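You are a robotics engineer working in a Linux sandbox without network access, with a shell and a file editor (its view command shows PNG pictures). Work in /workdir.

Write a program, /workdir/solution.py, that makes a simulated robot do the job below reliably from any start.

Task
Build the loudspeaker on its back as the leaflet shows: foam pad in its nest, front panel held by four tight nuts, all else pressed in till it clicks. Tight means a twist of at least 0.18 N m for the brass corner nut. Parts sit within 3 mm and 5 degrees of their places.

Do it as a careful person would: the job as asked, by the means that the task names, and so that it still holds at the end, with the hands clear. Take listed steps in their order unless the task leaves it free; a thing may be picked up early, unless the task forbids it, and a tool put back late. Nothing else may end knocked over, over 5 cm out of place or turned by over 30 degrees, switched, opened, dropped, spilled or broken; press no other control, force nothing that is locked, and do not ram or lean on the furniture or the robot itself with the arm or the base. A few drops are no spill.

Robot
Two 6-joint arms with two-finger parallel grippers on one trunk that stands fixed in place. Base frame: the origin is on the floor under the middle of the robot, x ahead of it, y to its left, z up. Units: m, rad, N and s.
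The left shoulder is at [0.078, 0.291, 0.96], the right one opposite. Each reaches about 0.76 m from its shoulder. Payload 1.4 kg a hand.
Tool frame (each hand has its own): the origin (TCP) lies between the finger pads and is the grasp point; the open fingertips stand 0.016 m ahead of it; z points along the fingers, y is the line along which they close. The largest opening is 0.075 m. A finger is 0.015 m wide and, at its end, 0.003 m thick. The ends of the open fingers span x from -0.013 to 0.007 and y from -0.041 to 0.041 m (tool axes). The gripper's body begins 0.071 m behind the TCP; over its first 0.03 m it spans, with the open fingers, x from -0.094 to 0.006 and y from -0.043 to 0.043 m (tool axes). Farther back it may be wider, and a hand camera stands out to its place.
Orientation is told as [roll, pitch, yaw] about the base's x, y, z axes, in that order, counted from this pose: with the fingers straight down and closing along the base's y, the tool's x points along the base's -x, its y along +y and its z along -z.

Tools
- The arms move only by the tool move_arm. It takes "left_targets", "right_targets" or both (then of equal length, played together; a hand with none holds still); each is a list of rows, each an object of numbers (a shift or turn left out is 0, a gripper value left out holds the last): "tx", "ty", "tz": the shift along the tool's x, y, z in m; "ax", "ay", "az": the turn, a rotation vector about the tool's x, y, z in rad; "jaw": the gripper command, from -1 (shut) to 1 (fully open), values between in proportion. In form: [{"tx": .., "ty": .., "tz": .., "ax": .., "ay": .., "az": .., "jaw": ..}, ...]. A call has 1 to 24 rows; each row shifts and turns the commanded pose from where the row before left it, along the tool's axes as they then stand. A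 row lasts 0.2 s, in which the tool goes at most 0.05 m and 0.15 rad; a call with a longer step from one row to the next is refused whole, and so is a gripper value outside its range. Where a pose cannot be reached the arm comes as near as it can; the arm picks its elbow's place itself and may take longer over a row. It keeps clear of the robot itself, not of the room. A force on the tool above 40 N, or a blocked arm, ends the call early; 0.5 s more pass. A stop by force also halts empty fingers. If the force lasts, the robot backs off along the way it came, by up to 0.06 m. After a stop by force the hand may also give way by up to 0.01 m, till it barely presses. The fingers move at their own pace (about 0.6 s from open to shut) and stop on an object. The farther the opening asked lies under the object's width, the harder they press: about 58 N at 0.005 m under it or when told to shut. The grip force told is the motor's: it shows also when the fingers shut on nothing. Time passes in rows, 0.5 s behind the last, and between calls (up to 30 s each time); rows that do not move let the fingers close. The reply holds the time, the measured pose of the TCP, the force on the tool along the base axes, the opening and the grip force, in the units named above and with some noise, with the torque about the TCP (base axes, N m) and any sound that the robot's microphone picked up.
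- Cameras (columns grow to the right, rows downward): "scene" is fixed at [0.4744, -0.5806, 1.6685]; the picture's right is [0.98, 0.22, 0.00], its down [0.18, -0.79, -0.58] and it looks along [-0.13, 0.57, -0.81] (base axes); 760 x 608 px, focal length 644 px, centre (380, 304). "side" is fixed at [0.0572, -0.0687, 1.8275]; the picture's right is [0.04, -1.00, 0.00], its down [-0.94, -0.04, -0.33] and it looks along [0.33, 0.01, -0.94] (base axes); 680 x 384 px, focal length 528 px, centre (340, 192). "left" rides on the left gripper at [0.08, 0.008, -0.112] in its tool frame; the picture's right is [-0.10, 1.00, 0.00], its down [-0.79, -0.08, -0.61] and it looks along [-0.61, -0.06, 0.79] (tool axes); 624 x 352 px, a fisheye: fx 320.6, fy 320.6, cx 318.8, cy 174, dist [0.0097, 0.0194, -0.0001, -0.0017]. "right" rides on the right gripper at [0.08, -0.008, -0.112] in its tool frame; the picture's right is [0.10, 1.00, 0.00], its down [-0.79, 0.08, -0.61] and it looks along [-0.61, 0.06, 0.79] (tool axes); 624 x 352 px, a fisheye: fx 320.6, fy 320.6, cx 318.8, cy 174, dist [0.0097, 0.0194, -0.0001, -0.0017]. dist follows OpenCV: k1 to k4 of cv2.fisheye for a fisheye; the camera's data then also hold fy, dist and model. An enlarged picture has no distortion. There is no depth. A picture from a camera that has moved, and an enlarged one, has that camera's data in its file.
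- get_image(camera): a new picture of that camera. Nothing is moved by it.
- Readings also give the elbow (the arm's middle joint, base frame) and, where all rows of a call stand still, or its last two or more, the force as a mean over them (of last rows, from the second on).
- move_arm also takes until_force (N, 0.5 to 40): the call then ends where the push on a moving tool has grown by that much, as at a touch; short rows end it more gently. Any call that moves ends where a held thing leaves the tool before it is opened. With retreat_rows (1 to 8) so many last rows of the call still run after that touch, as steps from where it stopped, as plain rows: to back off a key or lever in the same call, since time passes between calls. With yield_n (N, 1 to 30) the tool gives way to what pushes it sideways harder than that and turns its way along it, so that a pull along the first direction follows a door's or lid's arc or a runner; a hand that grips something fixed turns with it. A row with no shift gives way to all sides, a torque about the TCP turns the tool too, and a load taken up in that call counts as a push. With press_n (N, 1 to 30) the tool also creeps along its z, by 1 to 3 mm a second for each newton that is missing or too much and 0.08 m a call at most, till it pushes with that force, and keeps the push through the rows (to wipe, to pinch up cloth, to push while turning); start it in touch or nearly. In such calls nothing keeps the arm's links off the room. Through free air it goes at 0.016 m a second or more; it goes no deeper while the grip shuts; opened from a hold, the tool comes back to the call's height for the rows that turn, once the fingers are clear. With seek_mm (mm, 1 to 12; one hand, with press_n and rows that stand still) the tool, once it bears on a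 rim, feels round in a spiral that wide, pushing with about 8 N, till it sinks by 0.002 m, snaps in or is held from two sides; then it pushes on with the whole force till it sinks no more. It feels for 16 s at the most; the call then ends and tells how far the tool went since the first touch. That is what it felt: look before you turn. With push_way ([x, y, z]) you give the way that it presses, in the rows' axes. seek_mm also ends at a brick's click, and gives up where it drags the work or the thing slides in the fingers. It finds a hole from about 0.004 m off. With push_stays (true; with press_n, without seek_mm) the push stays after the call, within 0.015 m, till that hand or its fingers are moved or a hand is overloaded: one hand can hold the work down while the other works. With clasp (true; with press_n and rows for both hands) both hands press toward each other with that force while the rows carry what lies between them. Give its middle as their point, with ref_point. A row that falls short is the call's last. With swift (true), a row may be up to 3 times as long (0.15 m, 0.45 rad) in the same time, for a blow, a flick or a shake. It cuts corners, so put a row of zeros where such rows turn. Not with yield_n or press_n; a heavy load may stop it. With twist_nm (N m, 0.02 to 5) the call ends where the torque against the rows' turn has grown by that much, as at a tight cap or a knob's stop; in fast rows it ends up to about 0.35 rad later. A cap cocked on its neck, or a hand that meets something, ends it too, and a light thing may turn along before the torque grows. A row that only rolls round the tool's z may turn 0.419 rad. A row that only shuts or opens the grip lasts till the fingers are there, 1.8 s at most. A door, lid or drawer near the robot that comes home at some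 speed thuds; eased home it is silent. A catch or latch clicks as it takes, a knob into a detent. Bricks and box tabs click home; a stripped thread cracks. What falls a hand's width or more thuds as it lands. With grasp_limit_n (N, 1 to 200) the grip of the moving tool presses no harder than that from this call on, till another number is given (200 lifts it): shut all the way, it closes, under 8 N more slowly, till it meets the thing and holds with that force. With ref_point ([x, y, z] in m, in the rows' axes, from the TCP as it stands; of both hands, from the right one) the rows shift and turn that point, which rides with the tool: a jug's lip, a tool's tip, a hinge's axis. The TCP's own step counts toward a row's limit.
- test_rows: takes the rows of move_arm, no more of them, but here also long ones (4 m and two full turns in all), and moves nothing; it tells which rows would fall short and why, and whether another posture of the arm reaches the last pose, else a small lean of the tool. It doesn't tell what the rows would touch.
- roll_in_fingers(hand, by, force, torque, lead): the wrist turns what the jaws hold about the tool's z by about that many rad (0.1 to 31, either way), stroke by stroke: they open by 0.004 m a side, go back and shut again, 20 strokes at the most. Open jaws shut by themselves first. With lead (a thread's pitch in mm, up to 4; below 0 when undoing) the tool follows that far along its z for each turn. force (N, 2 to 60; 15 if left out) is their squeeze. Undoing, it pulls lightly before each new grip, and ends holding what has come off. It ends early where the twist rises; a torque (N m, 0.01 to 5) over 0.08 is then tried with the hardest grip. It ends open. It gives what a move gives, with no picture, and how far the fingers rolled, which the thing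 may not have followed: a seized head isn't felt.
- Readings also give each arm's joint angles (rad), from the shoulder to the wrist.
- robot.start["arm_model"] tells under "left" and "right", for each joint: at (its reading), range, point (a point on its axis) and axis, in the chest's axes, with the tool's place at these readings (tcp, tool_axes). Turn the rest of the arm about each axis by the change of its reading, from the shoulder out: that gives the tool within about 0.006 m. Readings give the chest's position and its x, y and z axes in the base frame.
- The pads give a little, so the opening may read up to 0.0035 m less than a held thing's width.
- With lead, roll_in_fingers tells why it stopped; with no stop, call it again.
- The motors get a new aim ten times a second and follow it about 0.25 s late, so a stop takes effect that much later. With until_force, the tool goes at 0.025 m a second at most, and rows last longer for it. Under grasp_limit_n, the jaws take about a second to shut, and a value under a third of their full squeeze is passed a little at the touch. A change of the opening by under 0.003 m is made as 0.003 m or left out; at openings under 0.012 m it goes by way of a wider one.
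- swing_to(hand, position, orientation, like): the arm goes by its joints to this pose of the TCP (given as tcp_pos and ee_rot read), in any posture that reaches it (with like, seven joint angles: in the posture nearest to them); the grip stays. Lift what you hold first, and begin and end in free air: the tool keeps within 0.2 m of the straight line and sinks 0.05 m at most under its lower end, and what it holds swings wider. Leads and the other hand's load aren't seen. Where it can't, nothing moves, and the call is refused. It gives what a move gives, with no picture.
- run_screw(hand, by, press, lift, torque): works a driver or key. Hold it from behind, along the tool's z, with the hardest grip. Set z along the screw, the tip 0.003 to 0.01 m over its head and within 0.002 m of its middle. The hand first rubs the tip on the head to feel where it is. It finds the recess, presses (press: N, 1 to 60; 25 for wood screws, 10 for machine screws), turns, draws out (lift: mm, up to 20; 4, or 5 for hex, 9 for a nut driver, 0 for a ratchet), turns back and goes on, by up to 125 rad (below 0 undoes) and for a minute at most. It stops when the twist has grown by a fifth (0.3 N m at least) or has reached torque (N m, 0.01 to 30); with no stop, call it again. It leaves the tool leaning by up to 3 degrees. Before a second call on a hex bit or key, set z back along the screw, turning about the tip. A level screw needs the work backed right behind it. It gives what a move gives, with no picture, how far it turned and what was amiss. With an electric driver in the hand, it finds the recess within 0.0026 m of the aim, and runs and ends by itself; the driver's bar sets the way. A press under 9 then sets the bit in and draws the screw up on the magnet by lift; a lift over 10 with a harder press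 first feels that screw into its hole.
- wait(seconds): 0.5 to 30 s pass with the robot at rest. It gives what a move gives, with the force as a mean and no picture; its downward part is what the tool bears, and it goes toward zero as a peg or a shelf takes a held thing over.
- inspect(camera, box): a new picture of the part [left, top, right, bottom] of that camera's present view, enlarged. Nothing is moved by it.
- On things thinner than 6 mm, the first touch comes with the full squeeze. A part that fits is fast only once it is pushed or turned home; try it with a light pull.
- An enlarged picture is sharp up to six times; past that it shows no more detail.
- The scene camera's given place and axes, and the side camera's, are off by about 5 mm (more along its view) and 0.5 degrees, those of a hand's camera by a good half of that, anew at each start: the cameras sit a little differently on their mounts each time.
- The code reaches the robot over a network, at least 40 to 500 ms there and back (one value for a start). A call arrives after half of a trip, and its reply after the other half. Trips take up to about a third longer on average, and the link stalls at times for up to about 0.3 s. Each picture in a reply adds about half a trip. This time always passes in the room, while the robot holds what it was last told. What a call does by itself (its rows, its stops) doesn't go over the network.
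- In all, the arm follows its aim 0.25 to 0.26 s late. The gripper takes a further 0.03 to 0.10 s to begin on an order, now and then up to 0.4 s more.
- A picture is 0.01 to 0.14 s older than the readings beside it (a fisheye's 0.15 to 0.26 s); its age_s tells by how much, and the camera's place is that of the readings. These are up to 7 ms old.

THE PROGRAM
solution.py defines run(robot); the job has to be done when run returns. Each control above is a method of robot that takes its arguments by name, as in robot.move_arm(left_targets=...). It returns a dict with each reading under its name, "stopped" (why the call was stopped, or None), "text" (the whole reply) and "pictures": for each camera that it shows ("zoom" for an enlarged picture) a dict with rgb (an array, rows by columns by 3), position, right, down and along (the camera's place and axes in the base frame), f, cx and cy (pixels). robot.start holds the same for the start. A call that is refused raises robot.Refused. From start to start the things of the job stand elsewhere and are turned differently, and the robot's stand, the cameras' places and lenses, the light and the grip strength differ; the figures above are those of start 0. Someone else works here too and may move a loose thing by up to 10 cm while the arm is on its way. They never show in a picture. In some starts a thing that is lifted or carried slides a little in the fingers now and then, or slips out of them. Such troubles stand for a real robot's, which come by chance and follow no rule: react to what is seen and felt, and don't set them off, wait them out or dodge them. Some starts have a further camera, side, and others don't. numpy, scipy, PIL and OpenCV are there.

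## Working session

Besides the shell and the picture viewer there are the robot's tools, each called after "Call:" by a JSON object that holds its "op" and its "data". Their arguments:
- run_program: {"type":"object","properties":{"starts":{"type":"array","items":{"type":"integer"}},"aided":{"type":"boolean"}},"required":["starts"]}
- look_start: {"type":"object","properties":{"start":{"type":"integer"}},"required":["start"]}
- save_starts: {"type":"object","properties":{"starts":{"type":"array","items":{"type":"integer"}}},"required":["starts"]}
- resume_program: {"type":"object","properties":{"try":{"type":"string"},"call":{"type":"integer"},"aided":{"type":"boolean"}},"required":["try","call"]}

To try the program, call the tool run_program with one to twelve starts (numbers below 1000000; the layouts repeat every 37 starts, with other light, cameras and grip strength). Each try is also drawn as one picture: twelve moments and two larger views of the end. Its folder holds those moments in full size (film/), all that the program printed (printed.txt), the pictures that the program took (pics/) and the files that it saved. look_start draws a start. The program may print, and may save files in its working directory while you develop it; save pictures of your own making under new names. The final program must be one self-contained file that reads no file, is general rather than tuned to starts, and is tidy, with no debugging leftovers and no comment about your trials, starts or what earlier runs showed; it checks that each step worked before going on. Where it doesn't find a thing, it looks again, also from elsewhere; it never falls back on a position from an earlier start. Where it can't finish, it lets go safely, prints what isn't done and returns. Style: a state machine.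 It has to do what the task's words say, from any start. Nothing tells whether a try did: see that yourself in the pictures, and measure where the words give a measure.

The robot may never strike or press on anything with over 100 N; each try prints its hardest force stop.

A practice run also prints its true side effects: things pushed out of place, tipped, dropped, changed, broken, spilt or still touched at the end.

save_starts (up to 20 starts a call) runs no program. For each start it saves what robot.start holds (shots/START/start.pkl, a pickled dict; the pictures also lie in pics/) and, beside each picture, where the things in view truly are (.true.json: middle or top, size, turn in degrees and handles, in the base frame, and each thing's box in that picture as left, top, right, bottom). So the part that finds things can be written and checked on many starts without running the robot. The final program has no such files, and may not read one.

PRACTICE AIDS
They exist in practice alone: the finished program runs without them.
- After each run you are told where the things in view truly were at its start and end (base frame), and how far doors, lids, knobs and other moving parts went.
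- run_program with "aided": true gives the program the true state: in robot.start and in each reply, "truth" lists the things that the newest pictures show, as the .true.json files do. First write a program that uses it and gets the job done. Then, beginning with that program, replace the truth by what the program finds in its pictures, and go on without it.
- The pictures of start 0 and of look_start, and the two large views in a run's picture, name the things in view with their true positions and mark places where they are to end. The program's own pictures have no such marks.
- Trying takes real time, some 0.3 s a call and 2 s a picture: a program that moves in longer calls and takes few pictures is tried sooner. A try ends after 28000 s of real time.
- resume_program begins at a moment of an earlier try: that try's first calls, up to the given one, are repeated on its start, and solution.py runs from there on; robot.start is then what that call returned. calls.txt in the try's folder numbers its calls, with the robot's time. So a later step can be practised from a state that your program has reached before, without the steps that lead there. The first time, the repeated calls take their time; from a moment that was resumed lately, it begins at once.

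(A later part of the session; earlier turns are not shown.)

View /workdir/view/m.png

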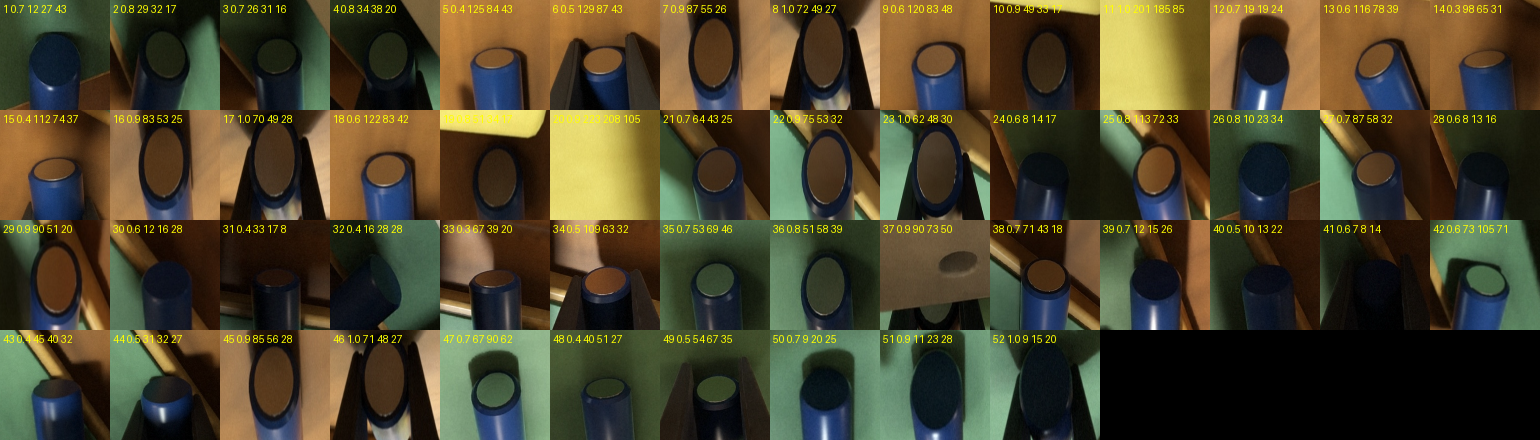

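```bash
cd /workdir; ls; wc -l src/*; cat solution.py; nproc; free -g
```

```text
build.py
dev
pics
runs
shots
solution.py
src
start0
tools_sum.py
view
   133 src/10_math.py
   309 src/20_vision.py
   143 src/30_models.py
   442 src/40_arm.py
   224 src/50_scene.py
   221 src/55_find.py
   256 src/60_plan.py
   231 src/65_bench.py
   501 src/70_builder.py
     4 src/90_main.py
  2464 total
import sys; sys.path.insert(0,'/workdir/dev')
import harness
def run(robot): harness.main(robot,limit=8,stop=lambda b,s:harness.G.time>3600)
2
               total        used        free      shared  buff/cache   available
Mem:               3           0           3           0           0           3
Swap:              0           0           0
```

```bash
cd /workdir; cat src/40_arm*
```

```text
# ---------------------------------------------------------------- one arm

JOINTS = [0, 1, 3, 4, 5, 6]
SQUARE = np.array([0, 0, np.pi / 2, 0, np.pi / 2, 0])
STIFFNESS = np.array([80.0, 80, 80, 10, 10, 10])
LINK_MASS = np.array([1.3, 0.9, 0.45, 0.4, 0.7])
MAX_OPENING = 0.075
# Calibration: joint zeros, sag, backlash, shift and tilt of the base, shift and tilt of the hand.
CAL_SPREAD = np.r_[[.02, .02, .02, .04, .05, .06], [1e-6, 1e-3, 3e-3, 6e-3, 8e-3, 1e-6], [1e-6] * 3, .012, 1e-6, 1e-6,
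                   [7e-4] * 6, [.012] * 3, [.015] * 2, [.004] * 3, [.004] * 2]
CAL_USUAL = np.r_[[0] * 6, [0, 1e-3, 2e-3, 5e-3, 5e-3, 0], [0] * 3, .008, 0, 0,
                  [-2.2e-3, -1.3e-3, -2e-4, -4e-4, -1.5e-3, -1.2e-3], [0] * 10]


class Chain:
    """The kinematics of an arm as its readings tell them."""

    def __init__(self, start, side):
        model = start["arm_model"][side]
        chest = np.array(start["chest position"])
        self.range = np.array(model["range"])[JOINTS]
        self.zero = np.array(model["at"])[JOINTS]
        self.points = np.array(model["point"])[JOINTS] + chest
        self.axes = unit(np.array(model["axis"])[JOINTS])
        u, _, vt = np.linalg.svd(np.array(model["tool_axes"]).T)
        self.tool = pose(u @ vt, np.array(model["tcp"]) + chest)
        self.tool, self.points, self.axes = self.links(SQUARE)
        self.zero = SQUARE
        self.sense = np.sign((self.axes * [Z, Y, Y, Y, Z, X]).sum(1))
        self.base, self.shoulder, elbow, pitch = self.points[:4]
        wrist = np.r_[self.points[4, :2], self.points[5, 2]]
        self.wrist_in_tool = moved(inv(self.tool), wrist)
        self.lengths = [np.linalg.norm(d) for d in (elbow - self.shoulder, pitch - elbow, wrist - pitch)]
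        self.crook = np.arctan2(*(pitch - elbow)[[0, 2]])

    def links(self, q):
        """The tool's pose, and a point on each joint's axis with that axis."""
        R, p, points, axes = np.eye(3), np.zeros(3), np.empty((6, 3)), np.empty((6, 3))
        for i in range(6):
            points[i], axes[i] = R @ self.points[i] + p, R @ self.axes[i]
            R = R @ turn(self.axes[i] * (q[i] - self.zero[i]))
            p = points[i] - R @ self.points[i]
        return pose(R, p) @ self.tool, points, axes

    def jacobian(self, q):
        T, points, axes = self.links(q)
        return T, np.vstack([np.cross(axes, T[:3, 3] - points).T, axes.T])

    def solve(self, T):
        """Joint angles for many poses at once, and how far they stay inside the arm's limits (rad)."""
        upper, fore, neck = self.lengths
        w = T[..., :3, :3] @ self.wrist_in_tool + T[..., :3, 3] - self.base
        a1 = np.arctan2(w[..., 1], w[..., 0])
        M = turn(np.multiply.outer(-a1, Z)) @ T[..., :3, :3] @ self.tool[:3, :3].T
        pitch = np.arctan2(-M[..., 2, 0], M[..., 0, 0])
        r = np.hypot(w[..., 0], w[..., 1]) - (self.shoulder - self.base)[0] - neck * np.cos(pitch)
        h = w[..., 2] - (self.shoulder - self.base)[2] + neck * np.sin(pitch)
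        c = (r * r + h * h - upper ** 2 - fore ** 2) / (2 * upper * fore)
        bend = np.arccos(np.clip(c, -1, 1))
        a2 = np.arctan2(r, h) - np.arctan2(fore * np.sin(bend), upper + fore * np.cos(bend))
        a3 = bend - self.crook
        q = SQUARE + self.sense * np.stack([a1, a2, a3, wrap(pitch - a2 - a3), np.arcsin(np.clip(M[..., 1, 0], -1, 1)),
                                            np.arctan2(-M[..., 1, 2], M[..., 1, 1])], -1)
        room = np.minimum(q - self.range[:, 0], self.range[:, 1] - q)
        room[..., 2] = np.minimum(room[..., 2], (bend - 0.3) / 4 - np.maximum(c - 1, 0))
        room[..., 4] -= 0.25
        return q, room.min(-1)

    def exact(self, T):
        q = self.solve(T)[0]
        C, J = self.jacobian(q)
        return q + np.linalg.solve(J.T @ J + 1e-6 * np.eye(6), J.T @ gap(C, T))

    def weight(self, q, load):
        """The torque that the arm's own weight and a load (N) put on each joint."""
        T, p, axes = self.links(q)
        middles = np.array([(p[1] + p[2]) / 2, (p[2] + p[3]) / 2, p[4], p[5], moved(T, [-0.044, 0, -0.09]), T[:3, 3]])
        weights = np.r_[9.81 * LINK_MASS, load]
        levers = np.array([weights[max(i - 1, 0):] @ (middles[max(i - 1, 0):] - p[i]) for i in range(6)])
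        return levers[:, 0] * axes[:, 1] - levers[:, 1] * axes[:, 0]


class Calibration:
    """Where the hand truly is at given joint readings, learnt from what its camera sees."""

    def __init__(self, chain):
        self.chain, self.values, self.seen = chain, CAL_USUAL.copy(), []
        self.cov, self.load = np.diag(CAL_SPREAD ** 2), 0.0

    def terms(self, q, slack):
        torque = self.chain.weight(q, self.load)
        return np.hstack([np.eye(6), np.diag(torque), np.diag(np.tanh(torque / 0.03)), np.diag(slack)])

    def ends(self):
        v = self.values
        R = turn(np.r_[v[27:29], 0])
        base = pose(R, v[24:27] + self.chain.shoulder - R @ self.chain.shoulder)
        return base, pose(turn(np.r_[v[32:34], 0]), v[29:32])

    def true(self, q, slack):
        base, hand = self.ends()
        return base @ self.chain.links(q + self.terms(q, slack) @ self.values[:24])[0] @ hand

    def rough_joints(self, T):
        """Joint readings for many true poses, sag and backlash left out, with the room to the limits."""
        base, hand = self.ends()
        q, room = self.chain.solve(inv(base) @ T @ inv(hand))
        q = q - self.values[:6]
        return q, np.minimum(room, np.minimum(q - self.chain.range[:, 0], self.chain.range[:, 1] - q).min(-1))

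    def joints(self, T, slack):
        base, hand = self.ends()
        true = q = self.chain.exact(inv(base) @ T @ inv(hand))
        for _ in range(2):
            q = true - self.terms(q, slack) @ self.values[:24]
        return q

    def slopes(self, q, slack):
        T, J = self.chain.jacobian(q + self.values[:6])
        lever = T[:3, 3] - self.chain.shoulder
        return np.c_[J @ self.terms(q, slack), np.eye(6)[:, :3], np.r_[np.cross(X, lever), X], np.r_[np.cross(Y, lever), Y],
                     np.r_[T[:3, :3], np.zeros((3, 3))], np.r_[np.zeros((3, 2)), T[:3, :2]]]

    def doubt(self, q, slack):
        """Covariance of the hand's true pose."""
        A = self.slopes(q, slack)
        return A @ self.cov @ A.T + np.diag([5e-4] * 3 + [2e-3] * 3) ** 2

    def learn(self, q, slack, T, cov):
        self.seen.append((q, slack, T, np.linalg.inv(cov + np.diag([3e-4] * 3 + [1.2e-3] * 3) ** 2)))
        for rounds in range(4):
            H = np.diag(CAL_SPREAD ** -2.0)
            g = H @ (CAL_USUAL - self.values)
            for q, slack, T, W in self.seen:
                A, e = self.slopes(q, slack), gap(self.true(q, slack), T)
                W = W / (1 + (e @ W @ e / 25 if rounds else 0))
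                H, g = H + A.T @ W @ A, g + A.T @ W @ e
            self.cov = np.linalg.inv(H)
            self.values = self.values + self.cov @ g


class Link:
    """Calls the robot's controls and counts the clicks that its microphone picks up."""

    def __init__(self, robot):
        self.robot, self.start, self.clicks, self.arms = robot, robot.start, 0, []

    def __call__(self, control, **arguments):
        try:
            reply = getattr(self.robot, control)(**arguments)
        except self.robot.Refused as refusal:
            raise Stopped(str(refusal)) from None
        self.clicks += any(line.startswith("heard") and ("snap" in line or "click" in line)
                           for line in reply["text"].splitlines())
        return reply


# A moving joint trails its command by its sag plus or minus its play (rad); both are learnt on the way.
USUAL_SAG = np.array([0, -3.5, -3, 0, 0, 0]) * 1e-3
USUAL_PLAY = np.array([7.5, 25, 14, 16, 12.5, 13]) * 1e-3
WRIST_LAG, BREAKAWAY = np.array([0, 0, 0, 0.45, 0.45, 0.45]), 0.04
LIFT, FINE_JOINTS = 1, [1, 3, 4, 5]
STILL = np.zeros(6)
ZOOMS = {"wide": 210, "normal": 160, "close": 100}


def jaw(opening):
    return float(np.clip(2 * opening / MAX_OPENING - 1, -1, 1))


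class Arm:
    """Moves one arm by its joints, allowing for their friction, and takes pictures with its camera."""

    def __init__(self, link, side):
        self.link, self.side, self.sign = link, side, 1 if side == "left" else -1
        link.arms.append(self)
        self.chain = Chain(link.start, side)
        self.calibration = Calibration(self.chain)
        self.q = None
        self.read(link.start)
        self.aim, self.way, self.adrift = self.q.copy(), STILL, True
        self.sag, self.play_width = USUAL_SAG.copy(), USUAL_PLAY.copy()
        picture = link.start["pictures"][side]
        self.camera = inv(self.reading) @ View(picture).T
        self.lens = picture["f"], picture["cx"], picture["cy"], np.array(picture["rgb"].shape[1::-1])
        self.grip_frame, self.finger_doubt, self.barred = np.eye(4), 6.0, []
        self.held, self.H = None, None

    def read(self, reply):
        side = self.side
        self.reading = pose(Rotation.from_euler("xyz", reply[f"{side}_ee_rot"]).as_matrix() @ FINGERS_DOWN,
                            reply[f"{side}_tcp_pos"])
        before, self.q = self.q, self.chain.exact(self.reading)
        if before is not None:
            pulled = self.aim - self.q - self.lead(STILL)
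            self.way = np.where((np.abs(self.q - before) > 0.002) | (np.abs(pulled) > 0.7 * self.play_width),
                                np.sign(pulled), self.way)
        self.force, self.torque = np.array(reply[f"{side}_force"]), np.array(reply[f"{side}_ft_torque"])
        self.opening = reply[f"{side}_gripper_width"]

    @property
    def T(self):
        """Where the hand truly is."""
        return self.calibration.true(self.q, self.way) @ self.grip_frame

    @property
    def eye(self):
        """The camera's place in the hand's axes."""
        return (inv(self.grip_frame) @ self.camera)[:3, 3]

    def hulls(self):
        """Boxes round the arm's links."""
        joints = np.vstack([self.chain.links(self.q)[1][1:], moved(self.T, [self.eye, -0.04 * (X + Z)])])
        cube = 0.05 * grid((-1, 1), (-1, 1), (-1, 1))
        return [np.vstack([a + cube, b + cube]) for a, b in zip(joints, joints[1:])]

    def joints(self, T, way=STILL):
        return self.calibration.joints(T @ inv(self.grip_frame), way)

    def rates(self, point):
        """How a point of the hand (tool axes) shifts and turns with each joint."""
        T, J = self.chain.jacobian(self.q)
        return np.vstack([J[:3] + np.cross(J[3:].T, T[:3, :3] @ point).T, J[3:]])

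    def bearing(self, force, point=np.zeros(3)):
        """How far the commands must lead the joints for the hand to push with this force at this point."""
        return self.rates(point)[:3].T @ force / STIFFNESS

    def lead(self, way):
        return self.sag + way * self.play_width + self.bearing(self.calibration.load * Z)

    def rows(self, aims, pace):
        """Rows for move_arm along straight lines in joint space, each with the aim that it ends at."""
        rows = []
        for last, aim in zip([self.aim] + aims, aims):
            count, size = 1, np.inf
            while size > pace:
                path = np.linspace(last, aim, count + 1)
                poses = np.array([self.chain.links(q)[0] for q in path])
                steps = inv(poses[:-1]) @ poses[1:]
                shifts, turns = steps[:, :3, 3], rotvec(steps[:, :3, :3])
                size = max(np.linalg.norm(shifts, axis=1).max() / 0.048, np.linalg.norm(turns, axis=1).max() / 0.145,
                           np.abs(aim - last).max() / count / 0.17)
                count = max(count + 1, int(count * size / pace))
            rows += [(q, dict(zip(("tx", "ty", "tz", "ax", "ay", "az"), values)))
                     for q, values in zip(path[1:], np.c_[shifts, turns].tolist())]
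        return rows

    def send(self, rows, **options):
        """Plays the rows. A stop sets the commands of both arms back to where they are."""
        for first in range(0, len(rows), 24):
            batch = rows[first:first + 24]
            reply = self.link("move_arm", **{f"{self.side}_targets": [row for _, row in batch]}, **options)
            self.aim = batch[-1][0]
            self.read(reply)
            if reply["stopped"] or "out of reach" in reply["text"]:
                for arm in self.link.arms:
                    arm.read(reply)
                    arm.aim, arm.adrift = arm.q + arm.lead(STILL), True
                raise Stopped(reply["stopped"]) if reply["stopped"] else OutOfReach("a pose is out of the arm's reach")

    def play(self, aims, rest=0, pace=1.0, opening=None, **options):
        """Commands the joints through the aims, then rests; the fingers set out for the opening at once."""
        rows = self.rows(list(aims) + [aims[-1]] * rest, pace)
        if opening is not None:
            rows[0][1]["jaw"] = jaw(opening)
        self.send(rows, **options)

    def anchor(self):
        """Sets the command anew after a stop, in free air."""
        T = self.chain.links(self.aim)[0]
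        angles = Rotation.from_matrix(T[:3, :3] @ FINGERS_DOWN).as_euler("xyz")
        self.read(self.link("swing_to", hand=self.side, position=T[:3, 3].tolist(), orientation=angles.tolist(),
                            like=np.insert(self.aim, 2, 0).tolist()))
        self.adrift = False

    def follow(self, path, rest=2, pace=1.0, free=True, **options):
        """Takes the joints along a path, each command leading its joint by what friction holds back."""
        aims, way, run = [], STILL, STILL
        for last, q in zip([self.q] + list(path), path):
            step = q - last
            now = np.where(np.abs(step) > 0.0008, np.sign(step), way)
            run, way = np.abs(step) + run * (now == way), now
            if not aims:
                aims.append(last + self.lead(0.8 * way))
            aims.append(q + self.lead(way))
        self.play(aims, rest, pace, **options)
        if free and rest >= 2 and not self.adrift:
            miss = np.where(run > 0.012, np.clip(path[-1] - self.q, -0.015, 0.015), 0)
            self.sag = self.sag + 0.25 * miss + 0.05 * (USUAL_SAG - self.sag)
            self.play_width = np.clip(self.play_width + 0.12 * way * miss, 0.5 * USUAL_PLAY, 2 * USUAL_PLAY)

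    def arrive(self, T):
        """Takes the hand slowly down to T, and makes sure that nothing has held it up."""
        self.glide(T, pace=0.3)
        miss = gap(self.T, T)
        if np.linalg.norm(miss[:3]) > 0.009 or np.linalg.norm(miss[3:]) > 0.07:
            raise OutOfReach("something is in the hand's way")

    def glide(self, T, **options):
        """Takes the hand to T on a straight line."""
        far = gap(self.T, T)
        count = int(max(np.linalg.norm(far[:3]) / 0.016, np.linalg.norm(far[3:]) / 0.08)) + 1
        way = np.sign(self.joints(T) - self.q)
        self.follow([self.joints(P, way) for P in blend(self.T, T, np.arange(1, count + 1) / count)], **options)

    def sweep(self, poses, push=0.0):
        """Aims that take the hand briskly through the poses, pushing down with so many newtons."""
        path = np.array([self.joints(T) for T in poses])
        speeds = np.gradient(path, axis=0)
        ways = np.tanh(speeds / np.abs(speeds).max() / 0.015)
        speeds[[0, -1]] *= [[0.5], [0]]
        return [q + self.lead(way) + WRIST_LAG * speed + self.bearing(-Z * push) for q, way, speed in zip(path, ways, speeds)]

    def lifted(self, q, height):
        """The joints with the hand higher: straight up as far as the arm reaches, then by the shoulder alone."""
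        T, heights = self.chain.links(q)[0], np.linspace(height, 0, 9)
        straight = heights[np.argmax(np.r_[self.chain.solve(shift(np.outer(heights[:-1], Z)) @ T)[1] > 0.02, True])]
        q = self.chain.exact(shift(0, 0, straight) @ T) if straight else q.copy()
        q[LIFT] += (height - straight) / self.chain.jacobian(q)[1][2, LIFT]
        return q

    def rise(self, height):
        self.follow([self.lifted(self.q, height * part) for part in (0.25, 0.5, 0.75, 1)], pace=0.5)
        if self.adrift:
            self.anchor()

    def fine_step(self, point, move, angle):
        """The turns of the shoulder's lift and the wrist that shift a point of the hand and turn it about the upright."""
        rates, step = self.rates(point), np.zeros(6)
        if angle is None:
            step[FINE_JOINTS[:3]] = np.linalg.solve(rates[:3, FINE_JOINTS[:3]], move)
        else:
            step[FINE_JOINTS] = np.linalg.solve(rates[[0, 1, 2, 5]][:, FINE_JOINTS], np.r_[move, angle])
        return step, np.abs(step) * (np.linalg.norm(rates[:3], axis=0) + 0.1 * np.abs(rates[5]))

    def trim(self, point, goal, within, R=None, above=(0, 0), tries=6):
        """Brings a point of the hand (tool axes) to the goal and, if R is given, the hand to that heading.

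        The point may stay within the heights `above` the goal, on the arc along which the shoulder will lower it.
        """
        extra, last = STILL, STILL
        for _ in range(tries):
            angle = None if R is None else rotvec(R @ self.T[:3, :3].T)[2]
            step, effect = self.fine_step(point, goal - moved(self.T, point), angle)
            rate = self.rates(point)[2, LIFT]
            height = -step[LIFT] * rate
            level = above[0] - 2 * within < height < above[1] + 2 * within
            step[LIFT], effect[LIFT] = 0 if level else (np.mean(above) - height) / rate, 0 if level else np.inf
            if np.linalg.norm(effect) < within:
                return
            step *= effect > 0.5 * within
            extra = np.where(step * last > 0, extra + 0.7 * step, 0)
            aim = self.q + step + extra + self.lead(np.sign(step))
            self.play([(aim + self.q + self.lead(np.sign(step) * 0.5)) / 2, aim], rest=2)
            last = step

    def touch_down(self, q, point):
        """Lifts the hand, and lowers it till it bears lightly on what a point of it meets at about the joint angles q.

        The wrist takes a run-up, always from the same side, so that it stops at the same distance from its command.
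        """
        lift, wrist = np.eye(6)[LIFT], np.eye(6)[3] + np.eye(6)[4]
        down = lift / abs(self.rates(point)[2, LIFT])
        high, ready = q - 0.011 * down + self.lead(-lift), q + self.lead(lift + wrist)
        firm = ready + lift * (q + BREAKAWAY - ready)
        self.play([high] * 2 + [high - wrist * (0.025 + self.play_width)] * 2 + [high] + [high + wrist * self.play_width] * 3
                  + [ready - 0.008 * down, ready, firm], rest=2)

    def lower(self, point, depth):
        """Lowers the hand by the shoulder alone, which leaves the wrist at rest."""
        step = np.zeros(6)
        step[LIFT] = -depth / self.rates(point)[2, LIFT]
        self.follow([self.q + step], pace=0.1, free=False)

    def rub(self, point, move, angle, force, drag):
        """Slides a point of the hand sideways against a drag (N), while it bears down with a light force."""
        step = self.fine_step(point, move, angle)[0]
        step[LIFT] = 0
        way = np.sign(step)
        way[LIFT] = -np.sign(self.rates(point)[2, LIFT])
        base, pull = self.q + self.lead(way) + self.bearing(-Z * force, point), self.bearing(drag * unit(move), point)
        self.play([base + pull / 2 - 0.3 * np.sign(step) * self.play_width, base + pull + step / 2, base + pull + step], rest=1)

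    def haul(self, T, way, force):
        """Moves toward T against a friction of about this force along `way`; returns a better guess of that friction."""
        aim = self.joints(T) + self.bearing(force * way)
        self.play([aim + self.lead(np.sign(aim - self.q))], rest=1, pace=0.2)
        give = way @ self.rates(np.zeros(3))[:3] @ self.bearing(way)
        return np.clip(force + 0.7 * (T - self.T)[:3, 3] @ way / give, 0, 18)

    def push(self, point, force):
        """Pushes straight down at a point of the hand."""
        ahead = self.bearing(-Z * force, point)
        aim = self.q + ahead + self.lead(np.sign(ahead) * (np.abs(ahead) > 0.004))
        self.play([(self.aim + aim) / 2, aim], rest=1)

    def relax(self):
        self.play([self.q + self.lead(STILL)], rest=1, pace=0.3)

    def set_opening(self, opening, **options):
        self.play([self.aim], opening=opening, **options)

    def look(self, zoom="normal", at=None):
        """A picture from the hand's camera, centred on a point if one is given."""
        f, cx, cy, size = self.lens
        hand, middle = self.calibration.true(self.q, self.way), np.array([cx, cy])
        if at is not None:
            c = moved(inv(hand @ self.camera), at)
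            middle = middle + f * unit(c[:2]) * np.arctan2(np.linalg.norm(c[:2]), c[2])
        half = np.array([ZOOMS[zoom], 60])
        middle = np.clip(middle, half, size - half)
        box = np.r_[middle - half, middle + half].round().astype(int).tolist()
        view = View(self.link("inspect", camera=self.side, box=box)["pictures"]["zoom"])
        view.in_hand = inv(self.reading) @ view.T
        view.T = hand @ view.in_hand
        view.cover([moved(self.T, hull) for hull in hand_hulls(self.opening, self.finger_doubt)])
        return view

    def learn_from(self, view, landmarks):
        """Corrects the calibration, and the view's pose, by things whose places are known."""
        hand = self.calibration.true(self.q, self.way)
        twists = np.linalg.cholesky(self.calibration.doubt(self.q, self.way))
        found = fit_hard([view], landmarks, hand[:3, 3], twists)
        view.blurred.clear()
        if found.score < 0.6 or found.count < 50:
            return False
        self.calibration.learn(self.q, self.way, inv(found.move) @ hand, np.linalg.inv(found.information + np.eye(6)))
        view.T = inv(found.move) @ view.T
        return True

    def find_fingers(self, views):
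        """Learns where the fingers are from views that show them open."""
        views = [copy(view) for view in views]
        for view in views:
            view.T, view.free, view.blurred = view.in_hand, np.ones_like(view.free), {}
        found = fit_hard(views, [(finger_shape(), np.eye(4))], np.zeros(3), spreads(np.eye(3) * 0.004, np.eye(3) * 0.003))
        if found.score > 0.5:
            self.grip_frame, self.finger_doubt = found.move, 1.5
        return found.score > 0.5
```

```bash
cd /workdir; cat src/65_bench*
```

```text
# ---------------------------------------------------------------- getting about and looking

PARKED = np.array([0.22, 0.52, 1.03])
# Where the left hand looks over the board from: mm from the board's middle, then heading, lean and bank in degrees.
OUTLOOKS = [(-60, 60, 200, -20, 5, 0), (0, 20, 150, 0, 25, 0), (-20, -40, 160, 10, 20, 10), (-130, 90, 140, 0, 10, 0),
            (10, 120, 150, -50, 30, 10), (-70, 170, 170, -60, 0, 0), (-70, 200, 160, -120, -12, 0),
            (-20, 270, 150, -75, 15, -15), (-110, 290, 190, 10, -10, 0), (-60, 400, 170, 20, -10, 0)]
SEARCH_ORDER = ("panel", "woofer", "ring", "foam", "crossover", "tweeter", "tube", "capacitor", "nut")
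SEEN = 0.3


class Bench:
    """Both arms, and what they know of the table."""

    def __init__(self, robot):
        self.link, self.kinds = Link(robot), make_kinds()
        self.arms = [Arm(self.link, side) for side in ("left", "right")]
        self.fixed = {name: self.fixed_view(picture) for name, picture in robot.start["pictures"].items()
                      if name not in ("left", "right")}
        self.scene, self.arm, self.goal, self.mirages = None, self.arms[0], np.eye(4), []

    def go(self, arm, T, opening=None):
        """Takes a hand, with what it holds, to a pose by a free way."""
        self.arm, self.goal, goal = arm, T, arm.joints(T)
        points = hand_points(max(arm.opening, opening or 0))
        if arm.held:
            points = np.vstack([points, moved(arm.H, arm.held.kind.skin)])
        up, across, down = route(arm, self.scene.relief(arm.held), goal, points) if self.scene else ([], [goal], [])
        if up:
            arm.follow(up, rest=0)
        if arm.adrift:
            arm.anchor()
        arm.follow(across, rest=0 if down else 2, opening=opening)
        if down:
            arm.follow(down)

    def park(self, *arms):
        for arm in arms:
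            place = PARKED * [1, arm.sign, 1]
            T = pose(leaning(np.arctan2(*(place - arm.chain.base)[1::-1]), 5 * DEG), place)
            if np.abs(arm.joints(T) - arm.q).max() > 0.15:
                self.go(arm, T)

    def travel(self, arm, T, opening=None):
        self.park(*(other for other in self.arms if other is not arm))
        self.go(arm, T, opening)

    def fixed_view(self, picture):
        view = View(picture)
        view.cover([hull for arm in self.arms for hull in arm.hulls()] + [hull for hull, _ in trunk_shape().hulls()])
        return view

    def find_board(self):
        """Finds the board with the fixed cameras or, failing that, with those of the hands."""
        self.scene = None
        self.park(*self.arms)
        views = [self.fixed_view(self.link("get_image", camera=name)["pictures"][name]) for name in self.fixed]
        score, board = find_board(views + list(self.fixed.values()), self.kinds, 0.007)
        for arm in self.arms:
            if score < 0.6:
                self.travel(arm, pose(leaning(-0.3 * arm.sign, 0), (0.38, 0.1 * arm.sign, 1.04)))
                score, board = max((score, board), find_board([arm.look("wide")], self.kinds, 0.05), key=lambda x: x[0])
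        if score < 0.4:
            raise Trouble("the work board is not to be seen")
        self.scene = Scene(self.kinds, board)

    def outlooks(self, arm):
        """Takes a hand over its half of the board, and yields a picture from each place."""
        relief = self.scene.relief()
        changes = grid((0, -30, 30, -60, 60), (0, 10, -10, 20), (0, 30))
        for x, y, z, heading, lean, bank in OUTLOOKS:
            places = (np.array([x, y * arm.sign, z]) + changes * [1, 0, 1]) * MM
            poses = self.scene.board @ pose(leaning(heading * arm.sign * DEG, (lean + changes[:, 1]) * DEG,
                                                    bank * arm.sign * DEG), places)
            cost = awkwardness(arm, relief, poses, MAX_OPENING, 0.02) + np.abs(changes) @ (0.03, 0.1, 0.03)
            if np.isfinite(cost.min()):
                try:
                    self.travel(arm, poses[cost.argmin()], MAX_OPENING)
                except OutOfReach:
                    arm.barred.append(self.goal)
                else:
                    yield arm.look("wide")

    def calibrate(self):
        """Learns where each hand truly is by the board and the cabinet, and returns the pictures taken for it."""
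        views, landmarks = [], self.scene.parts()
        for arm in self.arms:
            arm.calibration, arm.grip_frame, arm.finger_doubt = Calibration(arm.chain), np.eye(4), 6.0
            taken = [(view, arm.learn_from(view, landmarks)) for view in self.outlooks(arm)]
            if sum(good for _, good in taken) < 4:
                raise Trouble(f"the {arm.side} camera does not make out the cabinet")
            arm.find_fingers([view for view, _ in taken[:5]])
            views += [view for view, _ in taken]
        self.scene.trunk = trunk_shape(), shift(np.mean([arm.calibration.ends()[0][:3, 3] for arm in self.arms], 0))
        return views

    def tiles(self):
        """Enlarged pictures of the table from those fixed cameras that show the cabinet."""
        self.park(*self.arms)
        views, board = [], self.scene.board
        for name, whole in self.fixed.items():
            tiles = []
            for y in (-0.28, 0, 0.28):
                pixels = whole.project(moved(board, [0, y, 0]) + 0.21 * around(16))
                box = np.clip([pixels.min(0), pixels.max(0)], 0, whole.free.shape[::-1]).round().astype(int)
                if np.diff(box, axis=0).min() > 40:
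                    tiles.append(self.fixed_view(self.link("inspect", camera=name, box=box.ravel().tolist())["pictures"]["zoom"]))
            found = fit(tiles, self.scene.parts(), board[:3, 3], spreads(np.eye(3) * 0.01, np.eye(3) * 0.01))
            for tile in tiles if found.score > 0.5 else ():
                tile.T, tile.blurred = inv(found.move) @ tile.T, {}
                views.append(tile)
        return views

    def views_round(self, point):
        """Pictures of the surroundings of a point from above, one from each side."""
        views = []
        for side in (Y, -Y):
            with suppress(NoWay):
                arm, T = viewpoint(self.scene, self.arms, point, 2.0, unit(Z + 0.4 * side))
                self.travel(arm, T, MAX_OPENING)
                views.append(arm.look("wide", at=point))
        return views

    def has_gone(self, thing, views):
        """Whether the views show the place of a part without the part."""
        others = self.scene.parts(thing)
        chosen = best_views(views, self.scene.under(thing.middle, thing.kind), others, 3)
        return bool(chosen) and refine(chosen, thing.kind, thing.T, others, 0.002).score < 0.4

    def take_stock(self, views, wanted):
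        """Looks for those of the wanted parts that the scene lacks, or that have gone from their places."""
        scene = self.scene
        gone = [thing for thing in scene.things if not thing.seated and self.has_gone(thing, views)]
        scene.things = [thing for thing in scene.things if thing not in gone]
        for name in SEARCH_ORDER:
            kind, missing = self.kinds[name], wanted.count(name) - len(scene.loose(name))
            if missing > 0:
                found = [sighting for sighting in search(views, scene, kind, missing, scene.things) if not any(
                    other is kind and np.linalg.norm(moved(sighting.T, kind.middle) - place) < 0.01
                    for other, place in self.mirages)]
                found += [Sighting(thing.T, 0.4) for thing in gone if thing.kind is kind]
                for T, _ in distinct(kind, found)[:missing]:
                    scene.add(kind, T)

    def face(self, thing, facing=None):
        """Brings a camera close to a part, and returns that arm."""
        arm, T = viewpoint(self.scene, self.arms, thing.middle, np.clip(thing.kind.size / 0.045, 1, 1.5), facing)
        self.travel(arm, T, MAX_OPENING)
        return arm

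    def examine(self, thing, facing=None):
        """Finds the pose of a loose part from close by; tells whether the part is there."""
        scene, kind = self.scene, thing.kind
        try:
            view, others = self.face(thing, facing).look(kind.zoom, at=thing.middle), scene.parts(thing)
        except NoWay:
            return False
        found = refine([view], kind, thing.T, others, 0.003)
        if found.score < 0.6 or thing is not scene.panel:
            spot = scene.under(thing.middle, kind)
            heights = scene.relief(thing).height(spot + grid(*[np.linspace(-1, 1, 9) * (kind.size + 0.004)] * 2))
            tilts = (False,) if np.abs(heights - spot[2]).max() < 0.002 else (False, True)
            anew = locate([view], scene, kind, spot, others, tilts=tilts)
            found = anew if anew.score > found.score - 0.03 else found
        return self.note(thing, found, view)

    def note(self, thing, found, view):
        if found.score > SEEN:
            thing.update(found.T)
            if thing.kind.name == "capacitor":
                thing.up += silver_end(view, thing, self.scene.parts(thing))
            if thing.up < 0:
                thing.flip()
        return found.score > SEEN

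    def sight_resting(self, arm, thing, lift=0.0005, tilt=0.008, perhaps=None):
        """Corrects the pose of a part from where the hand is, also trying another pose; tells whether the part is there."""
        view, guesses = arm.look(thing.kind.zoom, at=thing.middle), [thing] + [Thing(thing.kind, perhaps)] * (perhaps is not None)
        found = [track(view, guess, self.scene.parts(thing), guess.middle, np.diag([0.001, 0.001, lift]),
                       np.diag([tilt, tilt, min(0.0012 / thing.kind.reach, 0.05)])) for guess in guesses]
        return self.note(thing, max(found, key=lambda sighting: sighting.score), view)

    def sight_held(self, arm):
        """Corrects the pose of the part in the fingers, where it may have slid."""
        thing, T = arm.held, arm.T
        thing.T = T @ arm.H
        if thing.kind.soft:
            return
        shifts = np.array([0.0003 * unit(np.cross(Z, T[:3, 1])), 0.0005 * T[:3, 1], 0.001 * Z])
        found = track(arm.look(thing.kind.zoom, at=thing.middle), thing, self.scene.parts(thing), T[:3, 3], shifts,
                      (T[:3, :3] * [0.01, 0.03, 0.01]).T)
        if found.score > 0.2:
            thing.update(found.T)
            arm.H = inv(T) @ thing.T

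    def sight_stud(self, arm, seat):
        """The seat of a nut, moved to where its stud stands in the panel's wider hole."""
        view = arm.look("normal", at=moved(self.scene.cabinet.T, seat[:3, 3]))
        T = self.sight_cabinet(arm, moved(self.scene.cabinet.T, seat[:3, 3]), view)
        found = fit([view], [(stud_shape(), T @ seat)], moved(T, seat[:3, 3]), spreads(np.eye(3)[:2] * 0.0007), [arm.held.part])
        return inv(T) @ found.move @ T @ seat if found.score > 0.35 else seat

    def sight_landing(self, arm, place):
        """How far from a place in the cabinet the held part has come down, and whether it was made out.

        One picture tells the height roughly and, if the part has come down at the place's height, the rest exactly.
        """
        thing, point = arm.held, moved(self.scene.cabinet.T, place)
        thing.T, view = arm.T @ arm.H, arm.look("normal", at=point)
        point, sight = moved(self.sight_cabinet(arm, point, view), place), thing.middle - view.eye
        height = thing.T[2, 3] - point[2]
        T = shift(-sight * height / sight[2]) @ thing.T
        found = refine([view], thing.kind, T, self.scene.parts(thing), 0.001, 1e-5, 0.02)
        return np.r_[((found.T if found.score > 0.2 else T)[:3, 3] - point)[:2], height], found.score > 0.25

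    def sight_cabinet(self, arm, point, view=None):
        """Finds the cabinet anew round a point of it, and returns its pose as this arm sees it."""
        scene, view = self.scene, view or arm.look("wide" if arm.held is self.scene.panel else "normal", at=point)
        parts, others = [thing.part for thing in scene.assembly], scene.parts(*scene.assembly)
        found = fit([view], parts, point, spreads(np.diag([0.002, 0.002, 0.001]), np.diag([0.004, 0.004, 0.01])), others)
        if found.score < 0.55:
            wider = fit_hard([view], parts, point, spreads(np.diag([0.01, 0.01, 0.002]), np.diag([0.005, 0.005, 0.05])),
                             others, 0.55, 9)
            found = wider if wider.score > found.score + 0.05 else found
        if found.score < 0.35:
            raise Trouble("the cabinet is not where it was")
        T = found.move @ scene.cabinet.T
        scene.move_assembly(T)
        return T
```

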